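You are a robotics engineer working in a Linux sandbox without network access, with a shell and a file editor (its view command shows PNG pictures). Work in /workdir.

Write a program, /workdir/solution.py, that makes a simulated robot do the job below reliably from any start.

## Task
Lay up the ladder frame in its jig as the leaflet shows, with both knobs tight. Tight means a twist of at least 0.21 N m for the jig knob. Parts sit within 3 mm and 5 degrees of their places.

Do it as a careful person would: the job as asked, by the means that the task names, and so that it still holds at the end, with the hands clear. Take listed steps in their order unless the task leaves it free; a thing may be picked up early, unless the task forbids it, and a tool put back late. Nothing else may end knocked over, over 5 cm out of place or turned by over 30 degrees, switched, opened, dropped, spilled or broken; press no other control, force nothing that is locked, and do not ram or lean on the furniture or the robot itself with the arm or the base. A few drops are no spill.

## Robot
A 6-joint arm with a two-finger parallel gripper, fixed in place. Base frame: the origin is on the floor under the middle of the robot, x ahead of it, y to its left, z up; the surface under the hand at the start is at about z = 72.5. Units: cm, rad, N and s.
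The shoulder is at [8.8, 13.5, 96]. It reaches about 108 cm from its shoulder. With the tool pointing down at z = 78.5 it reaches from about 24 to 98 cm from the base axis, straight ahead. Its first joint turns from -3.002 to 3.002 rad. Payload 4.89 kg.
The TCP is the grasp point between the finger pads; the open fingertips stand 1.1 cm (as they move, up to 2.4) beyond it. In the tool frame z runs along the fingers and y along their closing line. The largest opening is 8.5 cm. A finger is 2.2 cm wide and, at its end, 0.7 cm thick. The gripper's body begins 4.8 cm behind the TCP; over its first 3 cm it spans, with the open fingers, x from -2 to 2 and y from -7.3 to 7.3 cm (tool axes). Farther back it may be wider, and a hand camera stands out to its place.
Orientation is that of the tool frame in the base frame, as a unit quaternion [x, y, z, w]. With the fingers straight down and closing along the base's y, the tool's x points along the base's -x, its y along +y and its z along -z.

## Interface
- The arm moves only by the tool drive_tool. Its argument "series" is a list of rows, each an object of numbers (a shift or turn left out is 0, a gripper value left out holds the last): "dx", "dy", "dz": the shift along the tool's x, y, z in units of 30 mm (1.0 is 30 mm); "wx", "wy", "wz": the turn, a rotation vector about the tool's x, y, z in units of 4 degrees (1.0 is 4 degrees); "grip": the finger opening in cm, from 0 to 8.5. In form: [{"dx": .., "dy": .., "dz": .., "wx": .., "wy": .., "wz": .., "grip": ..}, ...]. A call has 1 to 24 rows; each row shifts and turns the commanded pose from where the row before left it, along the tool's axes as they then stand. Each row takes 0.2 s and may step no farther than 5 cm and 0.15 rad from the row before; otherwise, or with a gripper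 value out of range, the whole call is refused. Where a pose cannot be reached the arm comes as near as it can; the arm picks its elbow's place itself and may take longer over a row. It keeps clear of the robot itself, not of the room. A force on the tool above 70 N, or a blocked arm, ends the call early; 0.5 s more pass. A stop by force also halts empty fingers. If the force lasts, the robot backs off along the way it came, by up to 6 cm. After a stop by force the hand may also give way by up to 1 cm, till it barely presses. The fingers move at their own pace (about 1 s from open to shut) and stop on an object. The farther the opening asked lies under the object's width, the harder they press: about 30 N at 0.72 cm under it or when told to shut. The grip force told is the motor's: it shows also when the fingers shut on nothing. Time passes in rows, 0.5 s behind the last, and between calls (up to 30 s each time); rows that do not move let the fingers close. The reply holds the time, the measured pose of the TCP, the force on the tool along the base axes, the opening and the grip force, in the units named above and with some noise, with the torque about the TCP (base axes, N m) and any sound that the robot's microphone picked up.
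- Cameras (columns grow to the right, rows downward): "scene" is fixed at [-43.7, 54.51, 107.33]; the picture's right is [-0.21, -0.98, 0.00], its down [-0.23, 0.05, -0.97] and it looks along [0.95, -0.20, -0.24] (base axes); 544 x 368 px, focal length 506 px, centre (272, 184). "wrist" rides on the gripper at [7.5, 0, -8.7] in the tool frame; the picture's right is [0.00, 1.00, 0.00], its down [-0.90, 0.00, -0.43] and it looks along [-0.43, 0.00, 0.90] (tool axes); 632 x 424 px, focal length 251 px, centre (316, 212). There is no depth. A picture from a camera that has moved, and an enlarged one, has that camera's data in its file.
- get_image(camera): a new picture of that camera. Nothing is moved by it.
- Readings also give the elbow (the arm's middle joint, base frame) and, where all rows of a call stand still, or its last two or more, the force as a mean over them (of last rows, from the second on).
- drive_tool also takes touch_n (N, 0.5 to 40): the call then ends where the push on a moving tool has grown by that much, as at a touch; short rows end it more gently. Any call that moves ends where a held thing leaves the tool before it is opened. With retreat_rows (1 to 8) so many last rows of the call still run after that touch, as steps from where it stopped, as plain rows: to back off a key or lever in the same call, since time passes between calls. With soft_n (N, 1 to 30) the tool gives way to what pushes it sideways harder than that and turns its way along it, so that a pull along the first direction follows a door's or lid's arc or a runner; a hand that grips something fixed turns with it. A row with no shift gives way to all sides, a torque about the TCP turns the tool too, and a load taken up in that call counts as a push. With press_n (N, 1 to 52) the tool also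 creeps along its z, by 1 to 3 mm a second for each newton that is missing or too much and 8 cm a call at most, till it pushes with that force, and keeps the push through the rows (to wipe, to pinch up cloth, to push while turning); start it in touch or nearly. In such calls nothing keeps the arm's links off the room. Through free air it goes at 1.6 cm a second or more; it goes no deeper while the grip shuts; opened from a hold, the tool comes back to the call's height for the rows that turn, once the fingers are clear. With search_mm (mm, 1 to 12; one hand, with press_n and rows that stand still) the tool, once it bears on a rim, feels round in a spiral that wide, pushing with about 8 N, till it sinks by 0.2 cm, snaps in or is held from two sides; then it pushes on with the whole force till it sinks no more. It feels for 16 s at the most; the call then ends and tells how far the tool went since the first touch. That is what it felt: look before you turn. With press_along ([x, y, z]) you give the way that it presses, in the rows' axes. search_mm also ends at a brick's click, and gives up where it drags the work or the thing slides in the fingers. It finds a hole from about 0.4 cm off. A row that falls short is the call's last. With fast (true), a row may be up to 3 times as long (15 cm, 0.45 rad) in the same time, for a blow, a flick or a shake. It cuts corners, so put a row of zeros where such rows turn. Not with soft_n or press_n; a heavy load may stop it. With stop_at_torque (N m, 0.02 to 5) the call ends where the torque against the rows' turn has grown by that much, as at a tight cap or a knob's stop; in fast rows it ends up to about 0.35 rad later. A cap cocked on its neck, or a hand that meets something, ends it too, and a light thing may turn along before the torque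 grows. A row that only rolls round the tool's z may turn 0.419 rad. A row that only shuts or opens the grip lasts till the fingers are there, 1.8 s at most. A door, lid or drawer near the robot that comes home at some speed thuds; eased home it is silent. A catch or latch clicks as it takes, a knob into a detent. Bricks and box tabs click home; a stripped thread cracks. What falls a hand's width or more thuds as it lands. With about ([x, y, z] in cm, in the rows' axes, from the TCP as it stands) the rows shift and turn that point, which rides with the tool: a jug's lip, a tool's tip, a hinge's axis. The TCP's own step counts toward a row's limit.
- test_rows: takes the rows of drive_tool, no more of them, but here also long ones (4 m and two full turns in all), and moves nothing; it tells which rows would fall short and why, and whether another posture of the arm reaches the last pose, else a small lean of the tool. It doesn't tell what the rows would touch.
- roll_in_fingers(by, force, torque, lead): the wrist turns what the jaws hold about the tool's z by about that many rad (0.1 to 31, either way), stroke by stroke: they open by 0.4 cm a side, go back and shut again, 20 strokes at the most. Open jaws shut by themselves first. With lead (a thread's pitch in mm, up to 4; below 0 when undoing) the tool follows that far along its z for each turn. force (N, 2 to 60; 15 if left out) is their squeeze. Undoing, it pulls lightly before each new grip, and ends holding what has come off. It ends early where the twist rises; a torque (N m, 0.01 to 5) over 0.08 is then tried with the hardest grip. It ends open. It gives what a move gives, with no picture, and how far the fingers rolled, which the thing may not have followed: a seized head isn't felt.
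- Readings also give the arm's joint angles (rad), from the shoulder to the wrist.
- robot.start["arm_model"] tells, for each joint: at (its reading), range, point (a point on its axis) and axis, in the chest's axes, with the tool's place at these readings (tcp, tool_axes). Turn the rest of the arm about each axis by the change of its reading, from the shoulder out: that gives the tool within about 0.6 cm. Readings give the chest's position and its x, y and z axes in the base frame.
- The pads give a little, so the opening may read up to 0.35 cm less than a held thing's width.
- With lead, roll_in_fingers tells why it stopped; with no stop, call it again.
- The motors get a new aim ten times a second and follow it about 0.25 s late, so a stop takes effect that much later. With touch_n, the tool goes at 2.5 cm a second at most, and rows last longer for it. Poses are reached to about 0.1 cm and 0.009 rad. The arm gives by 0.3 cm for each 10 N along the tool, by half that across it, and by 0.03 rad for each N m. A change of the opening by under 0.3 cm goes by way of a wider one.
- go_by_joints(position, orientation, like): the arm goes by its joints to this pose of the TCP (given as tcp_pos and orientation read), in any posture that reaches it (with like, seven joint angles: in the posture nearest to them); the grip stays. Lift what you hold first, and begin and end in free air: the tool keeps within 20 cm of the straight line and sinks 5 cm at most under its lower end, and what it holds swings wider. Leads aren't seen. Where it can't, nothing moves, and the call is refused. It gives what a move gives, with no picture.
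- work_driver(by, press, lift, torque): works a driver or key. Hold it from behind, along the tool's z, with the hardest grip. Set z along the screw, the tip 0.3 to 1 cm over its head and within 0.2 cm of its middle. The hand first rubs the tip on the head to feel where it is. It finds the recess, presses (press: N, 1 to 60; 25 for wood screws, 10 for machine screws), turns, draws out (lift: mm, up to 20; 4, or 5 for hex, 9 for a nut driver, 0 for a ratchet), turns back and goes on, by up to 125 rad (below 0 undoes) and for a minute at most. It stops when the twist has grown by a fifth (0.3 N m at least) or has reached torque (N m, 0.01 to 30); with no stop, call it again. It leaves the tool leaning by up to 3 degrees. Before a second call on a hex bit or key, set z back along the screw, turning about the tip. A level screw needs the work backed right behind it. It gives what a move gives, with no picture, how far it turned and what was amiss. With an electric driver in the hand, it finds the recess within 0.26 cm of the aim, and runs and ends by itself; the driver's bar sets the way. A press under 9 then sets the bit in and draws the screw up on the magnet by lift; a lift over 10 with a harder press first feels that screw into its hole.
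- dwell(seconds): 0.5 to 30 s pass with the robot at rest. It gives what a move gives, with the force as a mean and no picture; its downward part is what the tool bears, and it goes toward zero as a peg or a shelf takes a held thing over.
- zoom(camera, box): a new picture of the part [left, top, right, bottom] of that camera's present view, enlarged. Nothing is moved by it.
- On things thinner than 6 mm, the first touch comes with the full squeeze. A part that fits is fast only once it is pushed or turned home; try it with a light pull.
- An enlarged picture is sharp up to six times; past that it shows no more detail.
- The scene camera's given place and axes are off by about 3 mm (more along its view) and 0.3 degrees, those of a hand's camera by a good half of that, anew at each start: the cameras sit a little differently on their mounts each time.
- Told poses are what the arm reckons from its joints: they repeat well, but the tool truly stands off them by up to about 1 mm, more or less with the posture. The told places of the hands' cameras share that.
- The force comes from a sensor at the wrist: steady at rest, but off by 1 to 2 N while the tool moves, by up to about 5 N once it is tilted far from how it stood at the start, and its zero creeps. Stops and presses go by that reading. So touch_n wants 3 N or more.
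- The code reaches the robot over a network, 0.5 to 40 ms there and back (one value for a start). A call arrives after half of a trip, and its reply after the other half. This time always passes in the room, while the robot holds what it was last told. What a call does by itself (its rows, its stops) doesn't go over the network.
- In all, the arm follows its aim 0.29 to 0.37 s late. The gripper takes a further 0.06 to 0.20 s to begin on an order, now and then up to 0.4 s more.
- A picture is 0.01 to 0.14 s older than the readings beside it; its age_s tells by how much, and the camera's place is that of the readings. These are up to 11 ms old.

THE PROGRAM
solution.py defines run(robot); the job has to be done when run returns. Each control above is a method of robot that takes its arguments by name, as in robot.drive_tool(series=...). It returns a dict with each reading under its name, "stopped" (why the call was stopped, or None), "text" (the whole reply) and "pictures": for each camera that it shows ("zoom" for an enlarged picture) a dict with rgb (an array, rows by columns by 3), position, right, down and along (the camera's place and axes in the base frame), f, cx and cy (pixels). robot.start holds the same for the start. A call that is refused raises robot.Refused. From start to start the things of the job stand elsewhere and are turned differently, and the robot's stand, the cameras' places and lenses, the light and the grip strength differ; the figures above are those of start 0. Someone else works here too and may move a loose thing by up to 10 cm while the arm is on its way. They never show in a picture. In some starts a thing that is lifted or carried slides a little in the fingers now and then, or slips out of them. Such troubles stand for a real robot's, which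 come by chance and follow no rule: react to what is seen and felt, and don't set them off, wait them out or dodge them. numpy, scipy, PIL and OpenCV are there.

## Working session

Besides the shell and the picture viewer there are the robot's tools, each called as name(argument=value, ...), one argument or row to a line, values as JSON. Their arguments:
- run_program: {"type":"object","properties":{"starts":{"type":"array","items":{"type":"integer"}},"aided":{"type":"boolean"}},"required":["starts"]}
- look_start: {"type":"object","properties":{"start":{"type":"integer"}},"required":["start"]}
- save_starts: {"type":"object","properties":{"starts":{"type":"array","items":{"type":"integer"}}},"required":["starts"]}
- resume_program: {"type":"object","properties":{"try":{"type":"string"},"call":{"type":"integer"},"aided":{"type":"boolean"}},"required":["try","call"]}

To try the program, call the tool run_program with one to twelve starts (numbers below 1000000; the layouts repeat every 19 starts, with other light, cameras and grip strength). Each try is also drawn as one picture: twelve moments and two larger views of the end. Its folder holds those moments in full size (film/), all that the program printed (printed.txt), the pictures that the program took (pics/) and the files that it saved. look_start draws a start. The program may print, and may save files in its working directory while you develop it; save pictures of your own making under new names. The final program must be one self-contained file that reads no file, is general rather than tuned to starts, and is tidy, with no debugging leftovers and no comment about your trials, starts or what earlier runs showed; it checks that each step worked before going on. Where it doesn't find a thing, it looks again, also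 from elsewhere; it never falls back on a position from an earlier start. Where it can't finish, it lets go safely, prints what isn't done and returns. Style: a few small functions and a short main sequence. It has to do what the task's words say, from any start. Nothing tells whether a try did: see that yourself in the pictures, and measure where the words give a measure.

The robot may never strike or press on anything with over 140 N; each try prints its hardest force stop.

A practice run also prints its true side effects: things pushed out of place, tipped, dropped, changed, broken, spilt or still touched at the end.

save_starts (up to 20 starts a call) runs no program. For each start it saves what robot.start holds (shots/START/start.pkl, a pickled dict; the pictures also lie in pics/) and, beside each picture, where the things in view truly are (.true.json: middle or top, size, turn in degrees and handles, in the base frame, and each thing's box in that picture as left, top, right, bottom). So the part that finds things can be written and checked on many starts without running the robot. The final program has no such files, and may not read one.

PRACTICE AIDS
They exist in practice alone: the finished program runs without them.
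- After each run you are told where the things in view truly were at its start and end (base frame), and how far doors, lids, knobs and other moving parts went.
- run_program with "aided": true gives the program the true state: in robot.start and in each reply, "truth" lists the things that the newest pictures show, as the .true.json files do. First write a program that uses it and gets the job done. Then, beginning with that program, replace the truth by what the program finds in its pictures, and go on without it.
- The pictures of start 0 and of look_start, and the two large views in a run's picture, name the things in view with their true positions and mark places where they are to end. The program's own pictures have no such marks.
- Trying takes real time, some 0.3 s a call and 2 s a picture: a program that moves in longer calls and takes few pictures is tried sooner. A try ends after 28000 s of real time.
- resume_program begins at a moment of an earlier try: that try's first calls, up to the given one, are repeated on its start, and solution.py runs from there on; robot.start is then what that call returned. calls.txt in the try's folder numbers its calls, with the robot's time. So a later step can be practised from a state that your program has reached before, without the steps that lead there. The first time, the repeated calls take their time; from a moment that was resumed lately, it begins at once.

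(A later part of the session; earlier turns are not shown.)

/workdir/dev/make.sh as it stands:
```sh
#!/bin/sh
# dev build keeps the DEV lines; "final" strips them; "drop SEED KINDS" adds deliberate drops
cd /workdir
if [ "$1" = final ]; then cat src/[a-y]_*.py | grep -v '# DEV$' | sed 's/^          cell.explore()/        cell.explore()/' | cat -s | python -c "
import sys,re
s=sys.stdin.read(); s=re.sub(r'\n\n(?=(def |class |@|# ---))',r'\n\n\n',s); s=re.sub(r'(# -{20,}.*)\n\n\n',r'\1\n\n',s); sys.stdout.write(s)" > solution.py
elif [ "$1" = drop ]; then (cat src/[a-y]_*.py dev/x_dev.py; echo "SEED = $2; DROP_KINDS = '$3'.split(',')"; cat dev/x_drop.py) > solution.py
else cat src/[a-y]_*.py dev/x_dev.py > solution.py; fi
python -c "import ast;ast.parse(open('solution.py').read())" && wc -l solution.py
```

```bash
cd /workdir; sh dev/make.sh final; diff solution.py dev/final_v4.py && echo same; python /tmp/lint.py; sed -n 1,520p solution.py
```

```text
1491 solution.py
same
unused def run
unused const _
long __init__ 25
['log(']
"""Lay up the ladder frame in its jig. Lengths are in cm, angles in rad."""
from collections import Counter
from contextlib import suppress
from copy import copy
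from dataclasses import dataclass, replace
from functools import cached_property, lru_cache
from itertools import chain, cycle, islice, product

import cv2
import numpy as np
from numpy.linalg import inv, norm
from scipy import fft
from scipy.spatial import ConvexHull
from scipy.spatial.transform import Rotation

BENCH = 72.45
PLATE = 3.6                  # the jig's plate over the bench
LEFT, FRONT, BACK = -68, -24, 35     # the bounds of the bench's working area, in the jig's frame
THREAD = 0.7                 # how high over its seat a knob meets the thread
TWIST = 0.32                 # N m, for the knobs
ACROSS = np.pi / 2
UP = np.array([0.0, 0.0, 1.0])
SIGNS = list(product((-1, 1), repeat=2))


class Trouble(Exception):
    """A step did not work."""


# ---------------------------------------------------------------- geometry

def pose(position=(0, 0, 0), turn=(0, 0, 0)):
    T = np.eye(4)
    T[:3, :3] = Rotation.from_rotvec(turn).as_matrix()
    T[:3, 3] = position
    return T


def flat(x=0, y=0, z=0, yaw=0):
    return pose((x, y, z), (0, 0, yaw))


def twist_of(T):
    return np.r_[T[:3, 3], Rotation.from_matrix(T[:3, :3]).as_rotvec()]


def apply(T, points):
    return np.asarray(points, float) @ T[:3, :3].T + T[:3, 3]


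def unit(v):
    return v / np.maximum(norm(v, axis=-1, keepdims=True), 1e-9)


def wrap(angle):
    return (angle + np.pi) % (2 * np.pi) - np.pi


def box(xs, ys, zs):
    return np.array(list(product(xs, ys, zs)), float)


def ring(radius, z, x=0, y=0):
    a = np.arange(32) * np.pi / 16
    return np.c_[x + radius * np.cos(a), y + radius * np.sin(a), np.full(32, z)]


def drum(radius, low, high, x=0, y=0):
    return np.r_[ring(radius, low, x, y), ring(radius, high, x, y)]


def oblong(x, y, z):
    return np.array([(-x, -y, z), (x, -y, z), (x, y, z), (-x, y, z)], float)


class Shape:
    """Convex solids, given by their corners, and the outlines of holes on their faces."""

    def __init__(self, solids, holes=(), spacing=0.3, shiny=False):
        self.solids, self.planes, self.bores, edges = solids, [], [], []
        for corners in solids:
            hull = ConvexHull(corners)
            faces = hull.equations
            self.planes.append(np.unique(faces.round(6), axis=0))
            for i, k in product(range(len(faces)), range(3)):
                j = hull.neighbors[i, k]
                if j > i and faces[i, :3] @ faces[j, :3] < 0.9999:
                    edges.append((*corners[np.delete(hull.simplices[i], k)], faces[i, :3], faces[j, :3]))
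        for outline in holes:
            normal = unit(np.cross(outline[1] - outline[0], outline[2] - outline[1]))
            edges += [(a, b, normal, normal) for a, b in zip(outline, np.roll(outline, 1, axis=0))]
            self.bores.append((outline.mean(axis=0), normal, norm(outline[0] - outline.mean(axis=0))))
        samples = []
        for a, b, left, right in edges:
            count = max(1, round(norm(b - a) / spacing))
            samples += [(a + (b - a) * (k + 0.5) / count, (b - a) / count, left, right) for k in range(count)]
        self.points, self.along, self.left, self.right = np.array(samples).transpose(1, 0, 2)
        bend = np.sum(self.left * self.right, axis=1)
        self.sharp = (bend < 0.9) | (bend > 0.99999)
        self.streaks = shiny & (np.arange(len(samples)) % 4 == 0)
        self.corners = np.vstack(solids)
        self.middles = np.array([(s.min(axis=0) + s.max(axis=0)) / 2 for s in solids])
        self.cloud = self.points[self.sharp | (np.arange(len(samples)) % 5 == 0)]
        self.radii = np.array([norm(np.ptp(s, axis=0)) / 2 for s in solids])

    def distance(self, points, within=3.0):
        """How far each point lies outside; never more than it truly does."""
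        result = np.full(len(points), within)
        near = norm(points[:, None] - self.middles, axis=2) < self.radii + within
        for k in np.flatnonzero(near.any(axis=0)):
            planes, some = self.planes[k], near[:, k]
            result[some] = np.minimum(result[some], (points[some] @ planes[:, :3].T + planes[:, 3]).max(axis=1))
        return result

    def clearance(self, points):
        """The least distance of the points; those in a hole count as touching."""
        distances = self.distance(points)
        sunk = np.flatnonzero(distances < 0)
        for middle, axis, radius in self.bores * bool(len(sunk)):
            distances[sunk[norm(np.cross(points[sunk] - middle, axis), axis=1) < radius + 0.25]] = 0
        return distances.min()

    def hides(self, points, eye, swell=-0.02):
        """Which points the solids hide from the eye."""
        result = np.zeros(len(points), bool)
        rays, offsets = unit(points - eye), self.middles - eye
        near = np.sum(offsets ** 2, axis=1) - (rays @ offsets.T) ** 2 < (self.radii + abs(swell)) ** 2
        for k in np.flatnonzero(near.any(axis=0)):
            planes, some = self.planes[k], near[:, k]
            height = points[some] @ planes[:, :3].T + planes[:, 3] - swell
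            slope = (eye - points[some]) @ planes[:, :3].T
            cross = -height / np.where(abs(slope) < 1e-9, 1e-9, slope)
            entry = np.where(slope <= -1e-9, cross, 0).max(axis=1, initial=0)
            leave = np.where(slope > -1e-9, cross, 1).min(axis=1, initial=1)
            result[some] |= (entry < leave) & (leave < 1)
        return result

    def seen_from(self, eye, streaks=False):
        """The indices of the edge points that show from there. Shiny round faces may show streaks."""
        left = np.sum((eye - self.points) * self.left, axis=1) > 0
        right = np.sum((eye - self.points) * self.right, axis=1) > 0
        index = np.flatnonzero((left != right) | (left & (self.sharp | streaks & self.streaks)))
        return index[~self.hides(self.points[index], eye)]


@dataclass(eq=False)
class Thing:
    shape: Shape
    pose: np.ndarray
    kind: object = None
    score: float = 0.0

    @property
    def place(self):
        return self.pose[:3, 3]

    @property
    def middle(self):
        """The middle of its main solid."""
        return apply(self.pose, self.shape.middles[0])

    @property
    def rank(self):
        """Its score, less a little if it has tumbled: then it shows less that could belie it."""
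        return self.score * (1 if self.pose[2, 2] > 0.7 else 0.95)

    def gap_to(self, other):
        """About how far the two are apart; below zero they overlap."""
        return min(b.shape.clearance(apply(inv(b.pose) @ a.pose, np.r_[a.shape.cloud, a.shape.middles]))
                   for a, b in ((self, other), (other, self)))

    def hides(self, points, eye, swell=-0.02):
        back = inv(self.pose)
        return self.shape.hides(apply(back, points), apply(back, eye), swell)


# ---------------------------------------------------------------- the things of the job

@dataclass(eq=False)
class Kind:
    """A sort of thing. Its z is up as it sits in the jig, and its body stands on z = 0."""
    name: str
    shape: Shape
    tint: tuple              # its colour against the bench's: logarithms of red/green, blue/green and green
    seats: tuple = ()        # where it belongs, in the jig's frame
    holds: tuple = ()        # where it can be gripped: the axis that the fingers close along, and a box's spans
    tumbles: tuple = ()      # the turns that take it from upright to its other ways of resting

    @property
    def round(self):
        return self in (PIN, BUSH, KNOB)

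    @property
    def proof(self):
        """The score from which a match counts."""
        return 0.54 if self in (PIN, BUSH) else 0.6 if self in (LUG, KNOB) else 0.75

    @property
    def trace(self):
        """The score that will do for a part that is known to be there; small shiny ones may show faintly."""
        return self.proof * (0.75 if self.stem else 1)

    @cached_property
    def body(self):
        """Its main solid, without what is sunk in a hole."""
        return Shape(self.shape.solids[:1])

    @property
    def size(self):
        return np.ptp(self.shape.solids[0], axis=0)

    @property
    def stem(self):
        """How far it reaches below its body."""
        return -self.shape.corners[:, 2].min()

    @cached_property
    def spins(self):
        """The turns about its z that leave it as it is."""
        return [flat(yaw=yaw) for yaw in np.arange(0, 2 * np.pi, np.pi / 12 if self.round else np.pi)]

    @cached_property
    def likes(self):
        """All turns that leave it as it is: a bar is the same upside down."""
        flips = [np.eye(4)] + [pose((0, 0, self.size[2]), (np.pi, 0, 0))] * (not self.stem)
        return [spin @ flip for spin in self.spins for flip in flips]

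    def righted(self, T):
        """Of the poses that are as good as T, the most upright."""
        return max((T @ like for like in self.likes), key=lambda lie: round(lie[2, 2], 3))


def bar(name, length, height, holes, tint, seats):
    """A tube or a flat bar. Its holes go right through, and count threefold: they alone tell which side is up."""
    spans = (-length / 2, length / 2), (-1.25, 1.25), (0, height)
    holes = holes + [apply(pose((0, 0, height), (np.pi, 0, 0)), hole) for hole in holes]
    tumbles = [(ACROSS, 0, 0)] if holes else []
    return Kind(name, Shape([box(*spans)], 3 * holes), tint, seats, [(1, spans), (2, spans)], tumbles)


def turned(name, radius, height, chamfer, stem_radius, stem, bore, tint, seats, lean):
    """A round part with a thinner stem below; lean is its angle when it lies."""
    body = np.r_[drum(radius, 0, height - chamfer), ring(radius - chamfer, height)]
    foot = np.r_[drum(stem_radius, 0.12 - stem, 0), ring(stem_radius - 0.12, -stem)]
    bores = [ring(bore, height), ring(bore, -stem)[::-1]] if bore else []
    holds = [(1, ((0, 0), (-radius, radius), (0, height - chamfer))),
             (1, ((0, 0), (-stem_radius, stem_radius), (0.2 - stem, -0.2))),
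             (2, ((-0.35, 0.35), (-0.35, 0.35), (-stem, height)))]
    return Kind(name, Shape([body, foot], bores, shiny=name != 'knob'), tint, seats, holds, [(0, lean, 0), (0, np.pi, 0)])


def stop(face, thickness, middle, half_width, height):
    """A blue block with its chamfered face at x = face."""
    chamfer = face + np.sign(thickness) * 0.2
    ys = (middle - half_width, middle + half_width)
    return np.r_[box((face, face + thickness), ys, (0, height - 0.3)), box((chamfer, face + thickness), ys, [height])]


def jig_shape():
    quarter = [stop(16.06, 0.6, 7.25, 0.9, 1.4), stop(16.06, 0.5, 4.2, 0.6, 1.2), stop(13.44, -0.5, 4.2, 0.6, 1.2),
               stop(1.31, 0.5, 4.2, 0.6, 1.2), stop(5.94, -0.6, 11.2, 0.9, 1.4)[:, [1, 0, 2]]]
    solids = [box((-18.5, 18.5), (-12, 12), (-1.6, 0))]
    solids += [block * (u, v, 1) for block in quarter for u, v in SIGNS]
    solids += [drum(0.4, 0, 5.15, 7.4 * u) for u in (-1, 1)]
    solids += [box((15.5 * u, 18.5 * u), (-12, 12), (-PLATE, -1.6)) for u in (-1, 1)]
    return Shape(solids, [ring(0.635, 0, 11.2 * u, 9.55 * v) for u, v in SIGNS], spacing=0.4)


def lug_shape():
    outline = [(2.1, 0), (2.1, 2.0), (1.51, 3.39), (0.73, 3.9)]
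    plate = np.array([(s * x, t * 0.3, z) for x, z in outline for s, t in SIGNS])
    eyes = [apply(pose((0, 0.3 * s, 2.2), (-s * np.pi / 2, 0, 0)), ring(0.8, 0)) for s in (-1, 1)]
    return Shape([plate, box((-1.2, 1.2), (-0.3, 0.3), (-2.4, 0))], eyes, spacing=0.2)

PIN = turned('pin', 1.0, 3.6, 0.2, 0.595, 1.8, 0, (0.2, 0.08, 0.3), [flat(11.2 * u, 9.55 * v) for u, v in SIGNS], ACROSS)
RAIL = bar('rail', 32, 2.5, [ring(0.71, 2.5, 14.25 * s) for s in (-1, 1)], (0.22, 0.06, -0.3),
           [flat(0, 7.25 * v) for v in (1, -1)])
END_TUBE = bar('end tube', 11.88, 2.5, [oblong(1.26, 0.36, 2.5)], (0.22, 0.06, -0.3),
               [flat(14.75 * u, 0, 0, ACROSS) for u in (-1, 1)])
CROSS_TUBE = bar('cross tube', 11.88, 2.5, [], (0.17, 0.12, 0.4), [flat(0, 0, 0, ACROSS)])
BUSH = turned('bush', 1.04, 1.3, 0, 0.64, 2.4, 0.4, (0.42, -0.55, 0),
              [flat(14.25 * u, 7.25 * v, 2.5) for u, v in SIGNS], 1.39)
LUG = Kind('lug', lug_shape(), (0.4, -0.75, 0.2), [flat(14.75 * u, 0, 2.5, ACROSS) for u in (-1, 1)],
           [(1, ((-1.2, 1.2), (-0.3, 0.3), (0.2, 3.6))), (0, ((-2.1, 2.1), (-0.3, 0.3), (0, 2))),
            (0, ((-1.2, 1.2), (-0.3, 0.3), (-2.4, -0.3))), (2, ((-0.35, 0.35), (-0.3, 0.3), (-2.4, 3.9)))],
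           [(ACROSS, 0, 0), (0, ACROSS, 0)])
CLAMP = bar('clamp', 17.6, 1.2, [ring(0.45, 1.2)], (0.73, 0.03, -0.3), [flat(7.4 * u, 0, 2.5, ACROSS) for u in (-1, 1)])
KNOB = turned('knob', 1.585, 1.4, 0, 0.8, 0.4, 0.43, (0.16, 0.08, -1.0), [flat(7.4 * u, 0, 4.1) for u in (-1, 1)], ACROSS)
PARTS = PIN, RAIL, END_TUBE, CROSS_TUBE, BUSH, LUG, CLAMP, KNOB
JIG = Kind('jig', jig_shape(), (0.15, 0.17, 0.35))
RACK = Kind('rack', Shape([box((-14, 14), (-4.8, 4.8), (0, 3))],
                          [ring(0.63, 3, x, y) for x, y in product((-11, -6.5, -2, 2.5), (-2.5, 2.5))], 0.5),
            (0.37, -0.12, 0))
RACK_SLOTS = [flat(x, 0, 3, ACROSS) for x in (7, 11.5)]
RACK.shape.bores += [(slot[:3, 3], UP, 1.3) for slot in RACK_SLOTS]
LEAFLET = Kind('leaflet', Shape([np.array([(x, y, z) for x in (-21, 21)
                                           for y, z in ((0, 0), (0, 0.45), (14.3, 26.5), (17, 0))])], spacing=0.5),
               (0.2, 0.1, 0.3))


def fingertip(gap):
    """How far the fingers reach beyond the TCP."""
    return np.sqrt(5.75 ** 2 - (gap / 2 - 0.57) ** 2) - 3.3


@lru_cache(maxsize=None)
def gripper(gap):
    """The hand in the tool frame."""
    tip, y = fingertip(gap), gap / 2
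    finger = [box((-1.1, 1.1), (y, y + 0.75), (tip - 3.75, tip)),
              box((-1.1, 1.1), (y + 0.6, y + 1.46), (tip - 3.3, tip - 0.55)),
              np.r_[box((-1.1, 1.1), (y + 0.3, y + 1.5), [tip - 3.3]), box((-2, 2), (y - 0.1, y + 3.1), [tip - 4.7]),
                    box((-2, 2), (0.8, 6.7), (-9.5, -6.9 - 0.35 * y))]]
    body = [box((-1.5, 1.5), (-2, 2), (-7, -4.8)), drum(3.9, -16, -7), box((-5.5, 10), (-2.2, 2.2), (-13, -9.2)),
            drum(5.0, -34, -16)]
    return Shape([solid * (1, s, 1) for solid in finger for s in (-1, 1)] + body, spacing=0.5)


# ---------------------------------------------------------------- measuring in pictures

class View:
    """A picture of the wrist camera, with the hand as it stood."""

    def __init__(self, picture, hand, lens):
        self.told = np.eye(4)
        self.told[:3] = np.array([picture[key] for key in ('right', 'down', 'along', 'position')]).T
        self.told = pose(self.told[:3, 3], twist_of(self.told)[3:])
        self.hand, self.lens, self.f = hand, lens, picture['f']
        self.centre = np.array([picture['cx'], picture['cy']]) - 0.5
        self.size = np.array(picture['rgb'].shape[1::-1])
        self.image = cv2.GaussianBlur(np.sqrt(picture['rgb'].astype(np.float32)), (0, 0), 0.8)
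        self.unexplained = np.ones(self.size[::-1], np.float32)

    def without(self, things):
        """The same view, in which the edges of these things do not count."""
        view, mask = copy(self), np.ones(self.size[::-1], np.uint8)
        for thing in things:
            points, pixels, normals, _ = self.outline(thing, things, True)
            scales = self.f / norm(points - self.camera[:3, 3], axis=1)
            if thing.kind is LEAFLET:
                mask &= cv2.resize(np.uint8(self.free_of(thing, 0)), self.size)
            for pixel, half, scale in zip(pixels, 0.2 * normals[:, ::-1] * (-1, 1), scales):
                ends = np.round([pixel - half * scale, pixel + half * scale]).astype(int)
                cv2.line(mask, *ends.tolist(), 0, max(2, int(0.16 * scale)))
        view.unexplained = mask.astype(np.float32)
        return view

    @property
    def camera(self):
        return self.told @ self.lens

    @cached_property
    def rays(self):
        """The directions of every fourth pixel."""
        pixels = np.stack(np.meshgrid(*(np.arange(2, side, 4) for side in self.size)), axis=-1)
        return unit(np.dstack([(pixels - self.centre) / self.f, np.ones(pixels.shape[:2])]) @ self.camera[:3, :3].T)

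    def free_of(self, thing, swell):
        eye = self.camera[:3, 3]
        return ~thing.hides(eye + 150 * self.rays.reshape(-1, 3), eye, swell).reshape(self.rays.shape[:2])

    @cached_property
    def worth(self):
        """How much each pixel tells of the bench: nothing where the hand is, little at a slant."""
        worth = (self.free_of(self.hand, 0.25) * np.maximum(-self.rays[..., 2], 0) ** 4).astype(np.float32)
        return cv2.resize(cv2.erode(worth, np.ones((3, 3)), borderValue=0), self.size)

    def merit(self, point):
        """How well the view shows that point."""
        if not self.shows(point):
            return 0
        column, row = self.project(point).astype(int)
        return np.sqrt(self.worth[row, column]) * self.f / norm(point - self.camera[:3, 3])

    def project(self, points):
        local = apply(inv(self.camera), points)
        return local[..., :2] / np.maximum(local[..., 2:], 0.01) * self.f + self.centre

    def shows(self, points, margin=4):
        pixels = self.project(points)
        return np.all((pixels > margin) & (pixels < self.size - margin), axis=-1)

    def sample(self, pixels):
        return cv2.remap(self.image, pixels.astype(np.float32), None, cv2.INTER_CUBIC)

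    def visible(self, points, others):
        """Which points are in the picture, with neither the hand nor the others before them."""
        shown, eye = self.shows(points), self.camera[:3, 3]
        for other in [self.hand, *others]:
            shown[shown] = ~other.hides(points[shown], eye, 0.12 if other is self.hand else -0.02)
        return shown

    def outline(self, thing, others, streaks=False):
        """The thing's visible edge points, their pixels, and the edges' normals and lengths in the picture."""
        index = thing.shape.seen_from(apply(inv(thing.pose), self.camera[:3, 3]), streaks and abs(thing.pose[2, 2]) < 0.7)
        others = [other for other in others if other is not thing]
        index = index[self.visible(apply(thing.pose, thing.shape.points[index]), others)]
        points = apply(thing.pose, thing.shape.points[index])
        pixels = self.project(points)
        along = self.project(points + thing.shape.along[index] @ thing.pose[:3, :3].T) - pixels
        return points, pixels, unit(along)[:, ::-1] * (1, -1), norm(along, axis=1)

    def slopes(self, pixels, normals, offsets):
        """How steeply the picture changes across the edges and along them, at these offsets."""
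        along = normals[:, ::-1] * (-1, 1)
        line = pixels[:, None] + offsets[..., None] * normals[:, None]
        patch = [[self.sample(line + (a * along + n * normals)[:, None]) for n in (-0.5, 0.5)] for a in (-1, 1)]
        (a, b), (c, d) = patch
        return norm(b + d - a - c, axis=2) / 2, norm(c + d - a - b, axis=2) / 4

    def edges(self, thing, others, reach):
        """A row for each edge point: the point, the way that moves it across its edge, the miss,
        the width of the search and the weight."""
        points, pixels, normals, _ = self.outline(thing, others)
        if len(points) == 0:
            return np.zeros((0, 9))
        local = apply(inv(self.camera), points)
        scale = self.f / local[:, 2]
        steps = np.linspace(-1, 1, 21)
        span = np.maximum(reach * scale, 2.5)
        across, along = self.slopes(pixels, normals, span[:, None] * steps)
        strength = np.maximum(across - along, 0)
        peak = (across[:, 1:-1] >= across[:, 2:]) & (across[:, 1:-1] > across[:, :-2])
        merit = peak * strength[:, 1:-1] / (strength[:, 1:-1] + 1.5) * np.exp(-steps[1:-1] ** 2)
        rows, best = np.arange(len(points)), merit.argmax(axis=1) + 1
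        before, at, after = (across[rows, best + k] for k in (-1, 0, 1))
        fraction = np.clip(0.5 * (before - after) / np.minimum(before - 2 * at + after, -1e-6), -1, 1)
        miss = (steps[best] + 0.1 * fraction) * span / scale
        weight = peak[rows, best - 1] * np.tanh(strength[rows, best] / 0.4) ** 2 / (0.05 ** 2 + (1.5 / scale) ** 2)
        push = np.c_[normals, -np.sum(normals * local[:, :2], axis=1) / local[:, 2]] @ self.camera[:3, :3].T
        return np.c_[points, push, miss, span / scale, weight]


def rates(edges, frame):
    """How the misses change as the edge points shift and turn in the frame's axes."""
    points, push = edges[:, :3], edges[:, 3:6]
    return np.c_[push @ frame[:3, :3], np.cross(points - frame[:3, 3], push) @ frame[:3, :3]]


def best_step(J, edges, slack, offset):
    """Robust least squares: the step that removes the misses without straying far beyond the slack."""
    miss, span, weight = edges[:, 6:].T
    stiffness, step = np.diag(1 / np.square(slack)), np.zeros(len(slack))
    for width in (0.6, 0.4, 0.25, 0.2, 0.2):
        weighted = J.T * weight / (1 + ((miss - J @ step) / (width * span)) ** 2)
        step = np.linalg.solve(weighted @ J + stiffness, weighted @ miss - stiffness @ offset)
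    return step


def fit(thing, views, others=(), slack=(1, 1, 0.2, 0.01, 0.01, 0.3), axes=None, reaches=(0.6, 0.35, 0.2, 0.1, 0.06)):
    """Move the thing till its edges lie on those in the pictures; slack is how far it may be off."""
    frame, moved = np.eye(4) if axes is None else axes.copy(), np.zeros(6)
    for reach in reaches:
        frame[:3, 3] = thing.place
        edges = np.vstack([np.zeros((0, 9))] + [view.edges(thing, others, reach) for view in views])
        step = best_step(rates(edges, frame), edges, slack, moved)
        thing.pose = frame @ pose(step[:3], step[3:]) @ inv(frame) @ thing.pose
        moved += step
    thing.score = agreement(thing, views, others)
    return thing


def agreement(thing, views, others=()):
    """The share of the thing's visible edges that the pictures bear out."""
    found, length = 0.0, 2.0
    for view in views:
        points, pixels, normals, lengths = view.outline(thing, others, True)
        if len(points):
            scale = view.f / norm(points - view.camera[:3, 3], axis=1)
            across, along = view.slopes(pixels, normals, np.maximum(0.05 * scale, 0.7)[:, None] * np.linspace(-1, 1, 5))
            marks = (across ** 2 / (across ** 2 + 6 * along ** 2 + 0.2 ** 2)).max(axis=1)
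            marks *= 0.4 + 0.6 * view.unexplained[tuple(pixels.round().astype(int).T[::-1])]
            found, length = found + marks @ (lengths / scale), length + np.sum(lengths / scale)
    return float(found / length)


def calibrate(jig, views, lens):
    """Fit the jig's pose and the camera's error on its mount together."""
    slack, moved = [5, 5, 0.03, 0.002, 0.002, 0.3] + [0.2] * 3 + [0.004] * 3, np.zeros(12)
    for reach in (1.2, 0.9, 0.6, 0.4, 0.3, 0.2, 0.12, 0.08, 0.06):
        frame = pose(jig.place)
        edges = [view.edges(jig, (), reach) for view in views]
        J = np.vstack([np.c_[rates(rows, frame), -rates(rows, view.camera)] for rows, view in zip(edges, views)])
        step = best_step(J, np.vstack(edges), slack, moved)
        jig.pose = frame @ pose(step[:3], step[3:6]) @ inv(frame) @ jig.pose
        lens[:] = lens @ pose(step[6:9], step[9:])
        moved += step
    jig.score = agreement(jig, views)


def heading(T):
    return np.arctan2(T[1, 0], T[0, 0])


# ---------------------------------------------------------------- finding things

def tint_of(rooted):
    red, green, blue = np.moveaxis(np.log(rooted ** 2 + 8), -1, 0)
    return np.stack([red - green, blue - green, green], axis=-1)


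def likeness(tint, kind):
    spread = np.array([0.12, 0.1, 0.4]) + 0.25 * np.abs(kind.tint)
    return np.exp(-0.5 * np.sum(((tint - kind.tint) / spread) ** 2, axis=-1))


def resting(kind, height):
    """The poses in which the part may rest on a surface at that height."""
    poses = [pose(turn=turn) for turn in [(0, 0, 0), *kind.tumbles]]
    return [flat(z=height - apply(T, kind.shape.corners)[:, 2].min()) @ T for T in poses]


def best_views(thing, views, count=5):
    return sorted(views, key=lambda view: -view.merit(thing.place))[:count]


def is_apart(thing, others):
    return all(thing.gap_to(other) > (-0.2 if other.kind is thing.kind else -0.45) for other in others)
```

```bash
cd /workdir; sed -n 520,1010p solution.py
```

```text
def footing(thing, others):
    """How far the thing floats over the bench or the nearest of the others; below zero it is sunk."""
    height = apply(thing.pose, thing.shape.corners)[:, 2].min() - BENCH
    return min([height] + [thing.gap_to(other) for other in others if other.kind is not LEAFLET])


def is_borne(thing, others, play):
    """Whether the thing is over the bench, and rests on it or against one of the others."""
    height = footing(thing, [])
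    depths = [apply(inv(other.pose), thing.place)[1] for other in others if other.kind is JIG]
    if height < -play or not all(FRONT - 2 < depth < BACK for depth in depths):
        return False
    return height < play or footing(thing, others) < play


def likeliest(fits, others):
    """The best of the fits that can be true; if none can, one without a score."""
    fits = sorted(fits, key=lambda thing: -thing.rank)
    return next((thing for thing in fits if is_apart(thing, others) and is_borne(thing, others, 0.35)),
                replace(fits[0], score=0))


def varied(part, frame, turn, shift=(0, 0, 0)):
    """A copy of the part, turned about the frame's origin and shifted along its axes."""
    return replace(part, pose=frame @ pose(shift, turn) @ inv(frame) @ part.pose)


def refit(part, views, others):
    """The best of many fits of a part that may lean any way; one that rests level is preferred."""
    axis = part.pose[:3, 2 * part.kind.round]
    middle = flat(*part.middle, np.arctan2(axis[1], axis[0]))
    step = 0.15 if part.kind.size[0] > 5 else 0.3
    fits = [fit(varied(part, middle, (0, 0, yaw * step)), views, others, (1, 1, 0.5, 0.001, 0.001, 0.2))
            for yaw in (0, -0.5, 0.5)]
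    for level in fits:
        level.score += 0.03
    for tilt, roll, reach in product(range(-2, 3), (0, -0.4, 0.4), (0.9, 1.6)):
        fits.append(fit(varied(part, middle, (roll, tilt * step, 0)), views, others, (1, 1, 1, 0.2, 0.2, 0.2),
                        reaches=np.geomspace(reach, 0.06, 7)))
    return likeliest(fits, others)


def refit_stemmed(part, views, others):
    """A part shows much the same outline end for end: try both ways, and see which of them rests better."""
    middle = pose(apply(part.pose, (0, 0, (part.kind.size[2] - part.kind.stem) / 2)))
    half_turn = np.pi * (UP if abs(part.pose[2, 2]) < 0.9 else part.pose[:3, 0])
    fits = [refit(varied(part, middle, turn), views, others) for turn in ((0, 0, 0), half_turn)]
    return max(fits, key=lambda thing: thing.score - 0.4 * max(0, abs(footing(thing, others)) - 0.05))


def refit_bar(bar, views, others):
    """A bar's long edges tell neither how far along it lies nor which side is up: try the choices."""
    bar = refit(bar, views, others)
    guesses = [varied(bar, bar.pose @ pose(bar.shape.middles[0]), roll, (shift, 0, 0))
               for shift, roll in product(np.arange(-4, 5) / 2, [(0, 0, 0), *bar.kind.tumbles])]
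    guesses = [replace(bar, pose=bar.kind.righted(guess.pose)) for guess in guesses]
    return likeliest([fit(guess, views, others, (0.5, 0.5, 0.3, 0.03, 0.03, 0.03)) for guess in guesses], others)


class Chart:
    """An area of the bench as the views show it from above, at any height, less the known things."""
    CELL = 0.2

    def __init__(self, views, frame, size, known):
        self.views, self.known, self.levels = [view.without(known) for view in views], list(known), {}
        self.cells = [fft.next_fast_len(int(side / self.CELL)) for side in size]
        self.frame = frame @ flat(*(-self.CELL / 2 * np.array(self.cells)))
        tints = np.vstack([tint_of(view.image[:300:4, ::4]).reshape(-1, 3) for view in views])
        self.bench = np.median(tints[(tints[:, 0] < -0.08) & (tints[:, 1] < -0.02)], axis=0)

    def overhead(self, view, z):
        """The view laid on the level z, how much each cell of it is worth, and where its edges count."""
        local = (inv(view.camera) @ self.frame @ flat(z=z))[:3, [0, 1, 3]] * (self.CELL, self.CELL, 1)
        warp = np.array([[view.f, 0, view.centre[0]], [0, view.f, view.centre[1]], [0, 0, 1]]) @ local
        image, worth, new = (cv2.warpPerspective(layer, warp, self.cells, flags=cv2.INTER_LINEAR | cv2.WARP_INVERSE_MAP)
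                             for layer in (view.image, view.worth, view.unexplained))
        shown = (worth[2::5, 2::5] > 0).astype(np.float32)
        rows, columns = np.nonzero(shown)
        points = apply(self.frame, np.c_[(5 * np.c_[columns, rows] + 2) * self.CELL, np.full(len(rows), z)])
        for screen in self.known:
            if screen.kind not in PARTS:
                shown[rows, columns] *= ~screen.hides(points, view.camera[:3, 3], -0.3)
        return image, worth * cv2.resize(shown, self.cells), new

    def level(self, z):
        """The spectrum of the edges' doubled directions, and the tints, averaged over the views."""
        z = round(z * 2) / 2
        if z not in self.levels:
            edges, colours, cover = 0, 0, 0
            for view in self.views:
                image, worth, new = self.overhead(view, z)
                gx, gy = cv2.Sobel(image, -1, 1, 0), cv2.Sobel(image, -1, 0, 1)
                xx, yy, xy = (cv2.transform(term, np.ones((1, 3))) for term in (gx * gx, gy * gy, gx * gy))
                edges = edges + (xx - yy + 2j * xy) * (worth * new / (xx + yy + 12))
                colours, cover = colours + image * worth[..., None], cover + worth
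            self.levels[z] = fft.fft2(edges / (cover + 0.1)), tint_of(colours / (cover[..., None] + 1e-6)) - self.bench
        return self.levels[z]

    def stamp(self, points, weights):
        """The spectrum with which a pattern of weighted points is matched."""
        stamp, cells = np.zeros(self.cells[::-1], np.complex64), np.round(points / self.CELL)
        np.add.at(stamp, (cells.imag.astype(int) % len(stamp), cells.real.astype(int) % len(stamp.T)), weights)
        return fft.fft2(stamp).conj() / np.float32(abs(weights).sum())

    def guesses(self, kind, rest):
        """The poses, best first, at which outline and colour match a part that rests this way."""
        shape, eye = kind.shape, apply(inv(rest), (0, 0, 1000))
        index = shape.seen_from(eye, True)
        points, along = apply(rest, shape.points[index]), (shape.along[index] @ rest[:2, :3].T) @ (1, 1j)
        height = points[:, 2].min() if kind is LEAFLET else np.average(points[:, 2], weights=abs(along))
        keep = (abs(points[:, 2] - height) < 1.2) & (abs(along) > 0.01)
        outline, along = points[keep, :2] @ (1, 1j), along[keep]
        grid = box(*(np.arange(side.min(), side.max(), self.CELL) for side in points.T[:2]), [-1])
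        inside = grid[shape.hides(apply(inv(rest), grid), eye, -0.12), :2] @ (1, 1j)
        upright = abs(rest[2, 2]) > 0.9
        span = 1.2 if kind is LEAFLET else 2 * np.pi if kind is RACK or kind.stem and not upright else np.pi
        turns = 1 if upright and kind.round else int(span * abs(outline).max() / 0.7) + 8
        edges, tints = self.level(height)
        colours = fft.fft2(likeness(tints, kind).astype(np.float32))
        best, yaws = np.zeros((2, *self.cells[::-1]), np.float32)
        for yaw in (np.arange(turns) - turns // 2) * span / turns:
            spin = np.exp(1j * yaw)
            by_edges = fft.ifft2(edges * self.stamp(outline * spin, -(along * spin) ** 2 / abs(along))).real
            match = by_edges * (0.2 + fft.ifft2(colours * self.stamp(inside * spin, np.ones(len(inside)))).real)
            yaws[match > best] = yaw
            best = np.maximum(best, match)
        rows, columns = np.nonzero((best == cv2.dilate(best, np.ones((7, 7)))) & (best > 0.05))
        for r, c in sorted(zip(rows, columns), key=lambda cell: -best[cell])[:60]:
            yield Thing(shape, self.frame @ flat(c * self.CELL, r * self.CELL, 0, yaws[r, c]) @ rest, kind, best[r, c])

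    def matches(self, kind, count, heights, places=()):
        """Where a thing of that kind may be: so many guesses for each way of resting, and the given places."""
        guesses = [Thing(kind.shape, T, kind) for T in places]
        for rest in (rest for height in heights for rest in resting(kind, height)):
            guesses += islice((guess for guess in self.guesses(kind, rest)
                               if is_borne(guess, self.known, 0.7) and is_apart(guess, self.known)), count)
        for thing in guesses:
            views = best_views(thing, self.views)
            reaches = (3, 2, 1.2, 0.6, 0.3) if kind is LEAFLET else (0.6, 0.35, 0.2, 0.1)
            fit(thing, views, self.known, (2, 2, 0.003, 0.0003, 0.0003, 0.2), reaches=reaches)
            thing.score = thing.rank * (0.4 + 0.6 * self.colour_match(thing, views))
        return guesses

    def colour_match(self, thing, views):
        """How well the thing's top has the colour of its kind, from 0 to 1."""
        corners = apply(thing.pose, thing.shape.solids[0])
        top = corners[corners[:, 2] > corners[:, 2].max() - 0.7]
        points = np.vstack([top + share * (top.mean(axis=0) - top) for share in (0.2, 0.35, 0.5)]) + 0.05 * UP
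        marks = [np.zeros(1)]
        for view in views:
            shown = points[view.visible(points, self.known)]
            if len(shown):
                marks.append(likeness(tint_of(view.sample(view.project(shown)[None]))[0] - self.bench, thing.kind))
        return min(1.0, np.concatenate(marks).mean() / 0.5) if thing.kind is not LEAFLET else 1.0


# ---------------------------------------------------------------- the arm

def tool_pose(position, yaw, pitch=0):
    """The fingers point down, leaning by pitch toward the heading yaw."""
    return flat(*position, yaw) @ pose(turn=(0, np.pi - pitch, 0))


def posture(T):
    """For a pose of the tool: how far the arm is stretched, and the angles of its first and last joint."""
    wrist = T[:3, 3] - 24.2 * T[:3, 2] - (6, 0, 96)
    first = np.arctan2(wrist[1], wrist[0]) - np.arcsin(min(1, 13.3 / norm(wrist[:2])))
    side = np.array([-np.sin(first), np.cos(first), 0])
    back = unit(np.cross(side, T[:3, 2]))
    return norm(wrist + 10 * back - 13.3 * side), first, np.arctan2(-T[:3, 1] @ back, T[:3, 0] @ back)


def reachable(T, spare=1.0):
    stretch, _, last = posture(T)
    return 20 < stretch < 81 - 1.5 * spare and abs(last) < 3.0 - 0.15 * spare


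def lean_and_yaw(T):
    axis = np.cross(-UP, T[:3, 2])
    lean = unit(axis) * np.arctan2(norm(axis), -T[2, 2])
    y = Rotation.from_rotvec(-lean).apply(T[:3, 1])
    return lean, np.arctan2(-y[0], y[1])


def way(start, goal, step):
    """Poses along a straight line; the hand turns the way round that its last joint allows."""
    (lean0, yaw0), (lean1, yaw1) = lean_and_yaw(start), lean_and_yaw(goal)
    _, first, last = np.subtract(posture(goal), posture(start))
    turn = first - last + wrap(yaw1 - yaw0 - first + last)
    shift = goal[:3, 3] - start[:3, 3]
    count = int(max(norm(shift) / step, np.hypot(turn, norm(lean1 - lean0)) / 0.13)) + 1
    return [pose(start[:3, 3] + t * shift, lean0 + t * (lean1 - lean0)) @ tool_pose((0, 0, 0), yaw0 + t * turn)
            for t in np.linspace(0, 1, count + 1)[1:]]


class Arm:
    def __init__(self, robot):
        self.robot, self.lens = robot, np.eye(4)
        self.note({**robot.start, 'stopped': None})

    def note(self, reply, aim=None):
        """Keep the readings. Rows count from the commanded pose, which is reckoned here and drawn to the measured."""
        self.reply, self.gap = reply, reply['finger_gap']
        self.pose = self.aim = pose(reply['tcp_pos'], Rotation.from_quat(reply['orientation']).as_rotvec())
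        if aim is not None and not reply['stopped'] and norm(aim[:3, 3] - self.pose[:3, 3]) < 0.4:
            self.aim = aim @ pose(*np.split(twist_of(inv(aim) @ self.pose) / 2, 2))
        if 'left the tool' in (reply['stopped'] or ''):
            raise Trouble('the part slipped out of the fingers')
        return reply

    def follow(self, poses, **options):
        """Drive through the poses; false where the arm stopped early."""
        for first in range(0, len(poses), 24):
            stretch, rows = poses[first:first + 24], []
            for before, after in zip([self.aim, *stretch], stretch):
                step = twist_of(inv(before) @ after) / np.repeat((3, np.radians(4)), 3)
                rows.append(dict(zip(('dx', 'dy', 'dz', 'wx', 'wy', 'wz'), step.tolist())))
            if self.note(self.robot.drive_tool(series=rows, **options), stretch[-1])['stopped']:
                return False
        return True

    def move(self, *goals, step=4.0):
        poses = [self.aim]
        for goal in goals:
            poses += way(poses[-1], goal, step)
        if not self.follow(poses[1:]):
            raise Trouble('the arm stopped: %s' % self.reply['stopped'])

    def feel(self, goal, force=5, step=0.4):
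        """Move gently; false where the tool touched something on the way."""
        return self.follow(way(self.aim, goal, step), touch_n=force)

    def press(self, force, search):
        """Push straight down, feeling round so many mm for the way in."""
        down = (-UP @ self.pose[:3, :3]).tolist()
        self.note(self.robot.drive_tool(series=[{}] * 3, press_n=force, press_along=down, search_mm=search))

    def grip(self, opening):
        self.note(self.robot.drive_tool(series=[{'grip': float(np.clip(opening, 0, 8.5))}]), self.aim)

    def hand(self):
        return Thing(gripper(round(self.gap, 1)), self.pose)

    def view(self):
        return View(self.robot.get_image(camera='wrist')['pictures']['wrist'], self.hand(), self.lens)

    def enlarge(self, view, points):
        """A closer picture of those of the points that the view shows."""
        pixels = view.project(points[view.shows(points)])
        if len(pixels) == 0:
            return []
        low, high = pixels.min(axis=0), pixels.max(axis=0)
        size = view.size * np.clip(1.3 * ((high - low) / view.size).max(), 0.25, 0.7)
        corner = np.clip((low + high - size) / 2, 0, view.size - size)
        reply = self.robot.zoom(camera='wrist', box=[int(k) for k in (*corner, *(corner + size))])
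        return [View(reply['pictures']['zoom'], view.hand, self.lens)]


# ---------------------------------------------------------------- planning grasps

def raised(T, height):
    return flat(z=height) @ T


class Obstacles:
    def __init__(self, things):
        self.things = things
        self.cloud = np.vstack([apply(thing.pose, thing.shape.cloud) for thing in things] + [np.zeros((0, 3))])
        self.middles = np.array([apply(thing.pose, thing.shape.corners.mean(axis=0)) for thing in things])
        self.radii = np.array([norm(np.ptp(thing.shape.corners, axis=0)) * 0.7 for thing in things])

    def room(self, shape, T, within=1.0):
        """How far a shape at that pose is from the obstacles, up to within."""
        corners = apply(T, shape.corners)
        low, high = corners.min(axis=0) - within, corners.max(axis=0) + within
        near = self.cloud[np.all((self.cloud > low) & (self.cloud < high), axis=1)]
        room = shape.distance(apply(inv(T), near), within).min(initial=within)
        for thing, middle, radius in zip(self.things, self.middles, self.radii):
            close = corners[norm(corners - middle, axis=1) < radius + within]
            if len(close):
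                room = min(room, thing.shape.distance(apply(inv(thing.pose), close), within).min())
        return room

    def crowding(self, T, opening):
        """A cost for how tight it is for the hand to come down to that pose; infinite where it cannot."""
        hand = gripper(round(opening, 1))
        if not (reachable(T) and reachable(raised(T, 12), 0.5)) or apply(T, hand.corners)[:, 2].min() < BENCH + 0.18:
            return np.inf
        if self.room(hand, T) < 0.14:
            return np.inf
        room = min(self.room(hand, raised(T, height)) for height in (0.7, 3))
        return np.inf if room < 0.14 else 1.5 * (1 - room) ** 2


@dataclass
class Grasp:
    tool: np.ndarray             # in the part's frame
    width: float
    cost: float = 0.0
    offset: float = 0.0          # how far from the part's middle it holds
    opening: float = 0.0
    slide: np.ndarray = None     # the shift that frees the part before it is lifted


def grasps_on(kind, hold, up):
    """The grasps on one hold of a part that lies with this direction upward."""
    axis, spans = hold
    y, width = np.eye(3)[axis], np.ptp(spans[axis])
    level = pose(np.mean(spans, axis=1))
    level[:3, :3] = np.c_[unit(np.cross(y, up)), y, unit(up - y * up[axis])]
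    steps = [np.linspace(*span, int(np.ptp(span) / 0.2) + 1) for span in spans]
    steps[axis] = [np.mean(spans[axis])]
    face = apply(inv(level), box(*steps))
    middle, corners = apply(inv(level), kind.shape.middles[0]), apply(inv(level), kind.shape.corners)
    length = face[:, 0].max()
    xs = np.arange(0, length + 0.9, 0.4 if length < 2.5 else 1.5)
    for pitch, x in product(np.arange(-6, 7) * 0.15, np.unique([-xs, xs])):
        near = face[abs(face[:, 0] - x) < 3]
        floor = (corners if length < 2.5 else near)[:, 2].min() + 0.22
        for z in np.unique(np.maximum(floor, np.arange(near[:, 2].min() - 0.95, near[:, 2].max(), 0.4))):
            tip = tool_pose((x, 0, z + 1.1 * abs(np.sin(pitch))), 0, pitch)
            on_pad = (near - tip[:3, 3]) @ tip[:3, :3]
            bite = np.minimum(1.1 - abs(on_pad[:, 0]), -on_pad[:, 2])
            depth = -on_pad[bite > 0, 2].min(initial=0)
            if bite.max() > 0.22 and depth < 3:
                offset = abs(near[bite > 0, 0].mean() - middle[0])
                cost = abs(pitch) + 0.25 * offset + 1.5 * max(0, 1 - bite.max()) ** 2 + 0.25 * abs(depth - 1.7)
                cost += 0.5 * (hold is not kind.holds[0])
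                yield Grasp(level @ tip @ flat(z=-fingertip(width)), width, cost, offset)


def grasps_of(part):
    """All grasps on a part as it lies, cheapest first; each with its likes from other sides."""
    kind, up, grasps = part.kind, part.pose[2, :3], []
    upright = abs(up[2]) > 0.97
    start = flat(yaw=np.arctan2(up[1], up[0]) * (kind.round and not upright))
    for hold in kind.holds:
        if abs(up @ start[:3, hold[0]]) < 0.65:
            skews = (0, -0.17, 0.17) if kind.round and hold[0] == 2 else (0,)
            options = product(grasps_on(kind, hold, up @ start[:3, :3]), [0] if upright else [0, np.pi], skews)
            grasps += [replace(grasp, tool=start @ grasp.tool @ flat(yaw=half + skew), cost=grasp.cost + 5 * abs(skew))
                       for grasp, half, skew in options]
    for grasp in sorted(grasps, key=lambda grasp: grasp.cost):
        tools = [spin @ grasp.tool for spin in kind.spins]
        down = up @ grasp.tool[:3, 2]
        yield [replace(grasp, tool=tool) for tool in tools if up @ tool[:3, 2] < min(-0.55, down + 0.1)]


def wobbles(kind, tool):
    """Whether it is a knob that the tool, holding it so, would not turn about its own axis."""
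    return kind is KNOB and (tool[2, 2] > -0.997 or norm(tool[:2, 3]) > 0.3)


def placing(kind, grasp, seat, obstacles):
    """The cost and the pose in which the gripped part is best let go at its seat.
    A bush or a lug may be let go a little short of it, to slide home."""
    best = np.inf, None
    if grasp.offset > 2 or wobbles(kind, grasp.tool):
        return best
    hand = gripper(round(grasp.width + 0.9, 1)).corners
    for short, like in product((0, 0.5, 1.0) if kind in (BUSH, LUG) else (0,), kind.likes):
        goal = raised(seat @ like, short + THREAD * (kind is KNOB))
        T = goal @ grasp.tool
        if T[2, 2] < -0.55 and apply(like @ grasp.tool, hand)[:, 2].min() + short > 0.1:
            cost = short + 0.1 * abs(posture(T)[2]) + 0.3 * max(0, posture(T)[0] - 76)
            if cost < best[0]:
                best = min(best, (cost + obstacles.crowding(T, grasp.width + 0.9), goal), key=lambda pair: pair[0])
    return best


def laying(kind, grasp):
    """The cost and the pose in which the gripped part is best laid on the bench: as upright as can be.
    A squat part may be let go on its edge, to tip the rest of the way; at worst, it is let go as it hangs."""
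    lies, options = [(12, tool_pose((0, 0, 0), 0) @ inv(grasp.tool))], []
    for rank, rest in enumerate(resting(kind, BENCH)):
        lie = min((rest @ like for like in kind.likes), key=lambda lie: (lie @ grasp.tool)[2, 2])
        lean = lean_and_yaw(lie @ grasp.tool)[0]
        excess = max(0, norm(lean) - 0.95)
        if excess <= (0.65 if rank == 0 and kind.stem < 1 else 0):
            lies.append((3 * rank + 2 * excess, pose(turn=-excess * unit(lean * (1, kind.round, 0))) @ lie))
    for cost, lie in lies:
        lie[:3, 3] = 0, 0, BENCH - (kind.shape.corners @ lie[2, :3]).min()
        hand = apply(lie @ grasp.tool, gripper(round(grasp.width + 0.9, 1)).corners)
        drop = max(0, BENCH + 0.2 - hand[:, 2].min())
        options.append((cost + 5 * max(0, drop - 0.4), raised(lie, drop)))
    return min(options, key=lambda option: option[0])


def freeing_slides(part, obstacles):
    """The level shifts, shortest first, after which the part can be lifted. At worst it may graze something."""
    body = part.kind.body if part.pose[2, 2] > 0.9 else part.shape
    now = min(0.1, obstacles.room(body, raised(part.pose, 0.3)) - 0.08)
    for length, angle, graze in (0, 0, 0), *product((0.6, 1.2, 2, 3, 4.5), np.arange(12) * np.pi / 6, [0]), (0, 0, 0.25):
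        shift = flat(length * np.cos(angle), length * np.sin(angle))
        stages = [raised(pose(shift[:3, 3] / 2), 0.3)] + [raised(shift, height) for height in (0.3, 1, 2, 3, 4.5)]
        rooms = (obstacles.room(body, stage @ part.pose) + graze for stage in stages)
        if all(room > (now if k < 2 or length == 0 else 0.3) for k, room in enumerate(rooms)):
            yield shift


def is_spent(T, misses):
    """Whether a grasp at about that pose has already failed twice."""
    return sum(norm(T[:3, 3] - miss[:3, 3]) < 1.2 and abs(T[:3, 1] @ miss[:3, 1]) > 0.9 for miss in misses) > 1


def picking(part, obstacles, misses, further_cost):
    """The cheapest grasp with which the part can be taken from where it lies, or None."""
    best, least, itself = None, np.inf, Obstacles([part])
    slides = list(islice(freeing_slides(part, obstacles), 8))
    for likes in filter(None, grasps_of(part) if slides else ()):
        if likes[0].cost > least:
            break
        play, extra = itself.room(gripper(round(likes[0].width + 0.4, 1)), part.pose @ likes[0].tool), None
        for grasp, margin in product(likes, (0.7, 0.3)) if play > 0 else ():
            T, cost = part.pose @ grasp.tool, grasp.cost + (0.7 - margin) + 10 * max(0, 0.18 - play)
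            cost += 0.05 * abs(posture(T)[2]) + abs(T[2, 1])
            if cost + (extra or 0) < least:
                cost += np.inf if is_spent(T, misses) else obstacles.crowding(T, grasp.width + 2 * margin)
            if cost + (extra or 0) < least and obstacles.crowding(T, grasp.width) < np.inf:
                extra = further_cost(grasp) if extra is None else extra
                slide = next((shift for shift in slides if obstacles.crowding(shift @ T, grasp.width) < np.inf), None)
                if slide is not None and cost + extra < least:
                    least = cost + extra
                    best = replace(grasp, cost=least, opening=grasp.width + 2 * margin, slide=slide)
    return best


def plan_transfer(part, seat, things, misses):
    """A grasp that serves both to take the part and to seat it, or None."""
    obstacles = Obstacles([thing for thing in things if thing is not part])
    return picking(part, obstacles, misses, lambda grasp: placing(part.kind, grasp, seat, obstacles)[0])


def plan_lift(part, things, misses=()):
    """A grasp with which the part can be taken and laid on the bench, or None."""
    obstacles = Obstacles([thing for thing in things if thing is not part])
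    lever = 2 if part.kind is RAIL else 8.5
    return picking(part, obstacles, misses,
                   lambda grasp: laying(part.kind, grasp)[0] if grasp.offset < lever else np.inf)


def plan_drag(part, things):
    """For a part that the fingers cannot get round: where, shut and pressed on its top, they start and end
    a drag that frees it; or None."""
    others = [thing for thing in things if thing is not part]
    obstacles, middle, points = Obstacles(others), part.middle, apply(part.pose, part.shape.cloud)
    top = points[norm((points - middle)[:, :2], axis=1) < 1.7, 2].max(initial=middle[2]) + fingertip(0)
    angles = heading(part.pose) + np.arange(8) * np.pi / 4
    for length, angle in product((2, 3, 5, 8, 12, 16), angles):
        shifts = [flat(k * np.cos(angle), k * np.sin(angle)) for k in range(length + 1)]
        moved = replace(part, pose=shifts[-1] @ part.pose)
        if all(obstacles.room(part.shape, raised(shift @ part.pose, 0.3)) > -0.15 for shift in shifts):
            starts = [tool_pose((*middle[:2], top), yaw) for yaw in angles]
            starts = [T for T in starts if all(obstacles.crowding(shift @ T, 0) < np.inf for shift in shifts)]
            if starts and is_borne(moved, others, 0.35) and plan_lift(moved, others):
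                start = min(starts, key=lambda T: obstacles.crowding(T, 0) + 0.1 * abs(posture(T)[2]))
                return start, shifts[-1] @ start
    return None


def parking(part, grasp, jig, things):
    """Another, free place on the bench for the gripped part, well within reach; failing that, its last one.
    A lying part points across the arm."""
    obstacles, lie = Obstacles([thing for thing in things if thing is not part]), laying(part.kind, grasp)[1]
    spots = [apply(jig.pose, (u, v, 0))[:2] for u, v in product(range(-60, 49, 3), range(-18, 28, 3))]
    spots = [spot for spot in spots if norm(spot) < 88 and norm(spot - part.place[:2]) > 4]
    options = [(0.2 * norm(spot - part.place[:2]) + 2 * max(0, norm(spot) - 70, 45 - norm(spot)) - 5 * room, room, spot)
               for room, spot in product((6, 4, 2.5, 1.5), spots)]
    for _, room, spot in sorted(options, key=lambda option: option[0]):
        goals = [flat(*spot, 0, yaw) @ lie for yaw in np.arange(12) * np.pi / 6]
        goals.sort(key=lambda goal: abs(goal[:2, 2] @ unit(spot)) * 4 + norm(twist_of(inv(part.pose) @ goal)[3:]))
        for goal in goals:
            inset = apply(inv(jig.pose) @ goal, part.shape.corners)[:, :2] - (LEFT, FRONT)
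            if inset.min() > 2 + room and obstacles.room(part.shape, goal, room) >= room:
                if obstacles.crowding(goal @ grasp.tool, grasp.width + 0.9) < 0.3:
                    return goal
    return part.pose


# ---------------------------------------------------------------- getting about and looking

STOCK = [LEAFLET, RACK] + [kind for kind in PARTS for _ in kind.seats]
GROUPS = (LEAFLET, RACK), (RAIL, CLAMP, CROSS_TUBE, END_TUBE), (LUG, KNOB, BUSH, PIN)
SURVEY = [(-20, -12), (-44, -12), (-46, 4), (-42, 17), (-21, 14), (0, 12), (20, 16), (40, 17), (42, 2), (42, -13),
          (21, -13), (21, 1), (0, -15)]
LEDGES = 0, 1.2, 2.5, 3, PLATE, PLATE + 1.3, PLATE + 2.5, PLATE + 3.7      # the heights at which a part may land


class Cell:
    """The arm, and what is known of the things around it."""
```

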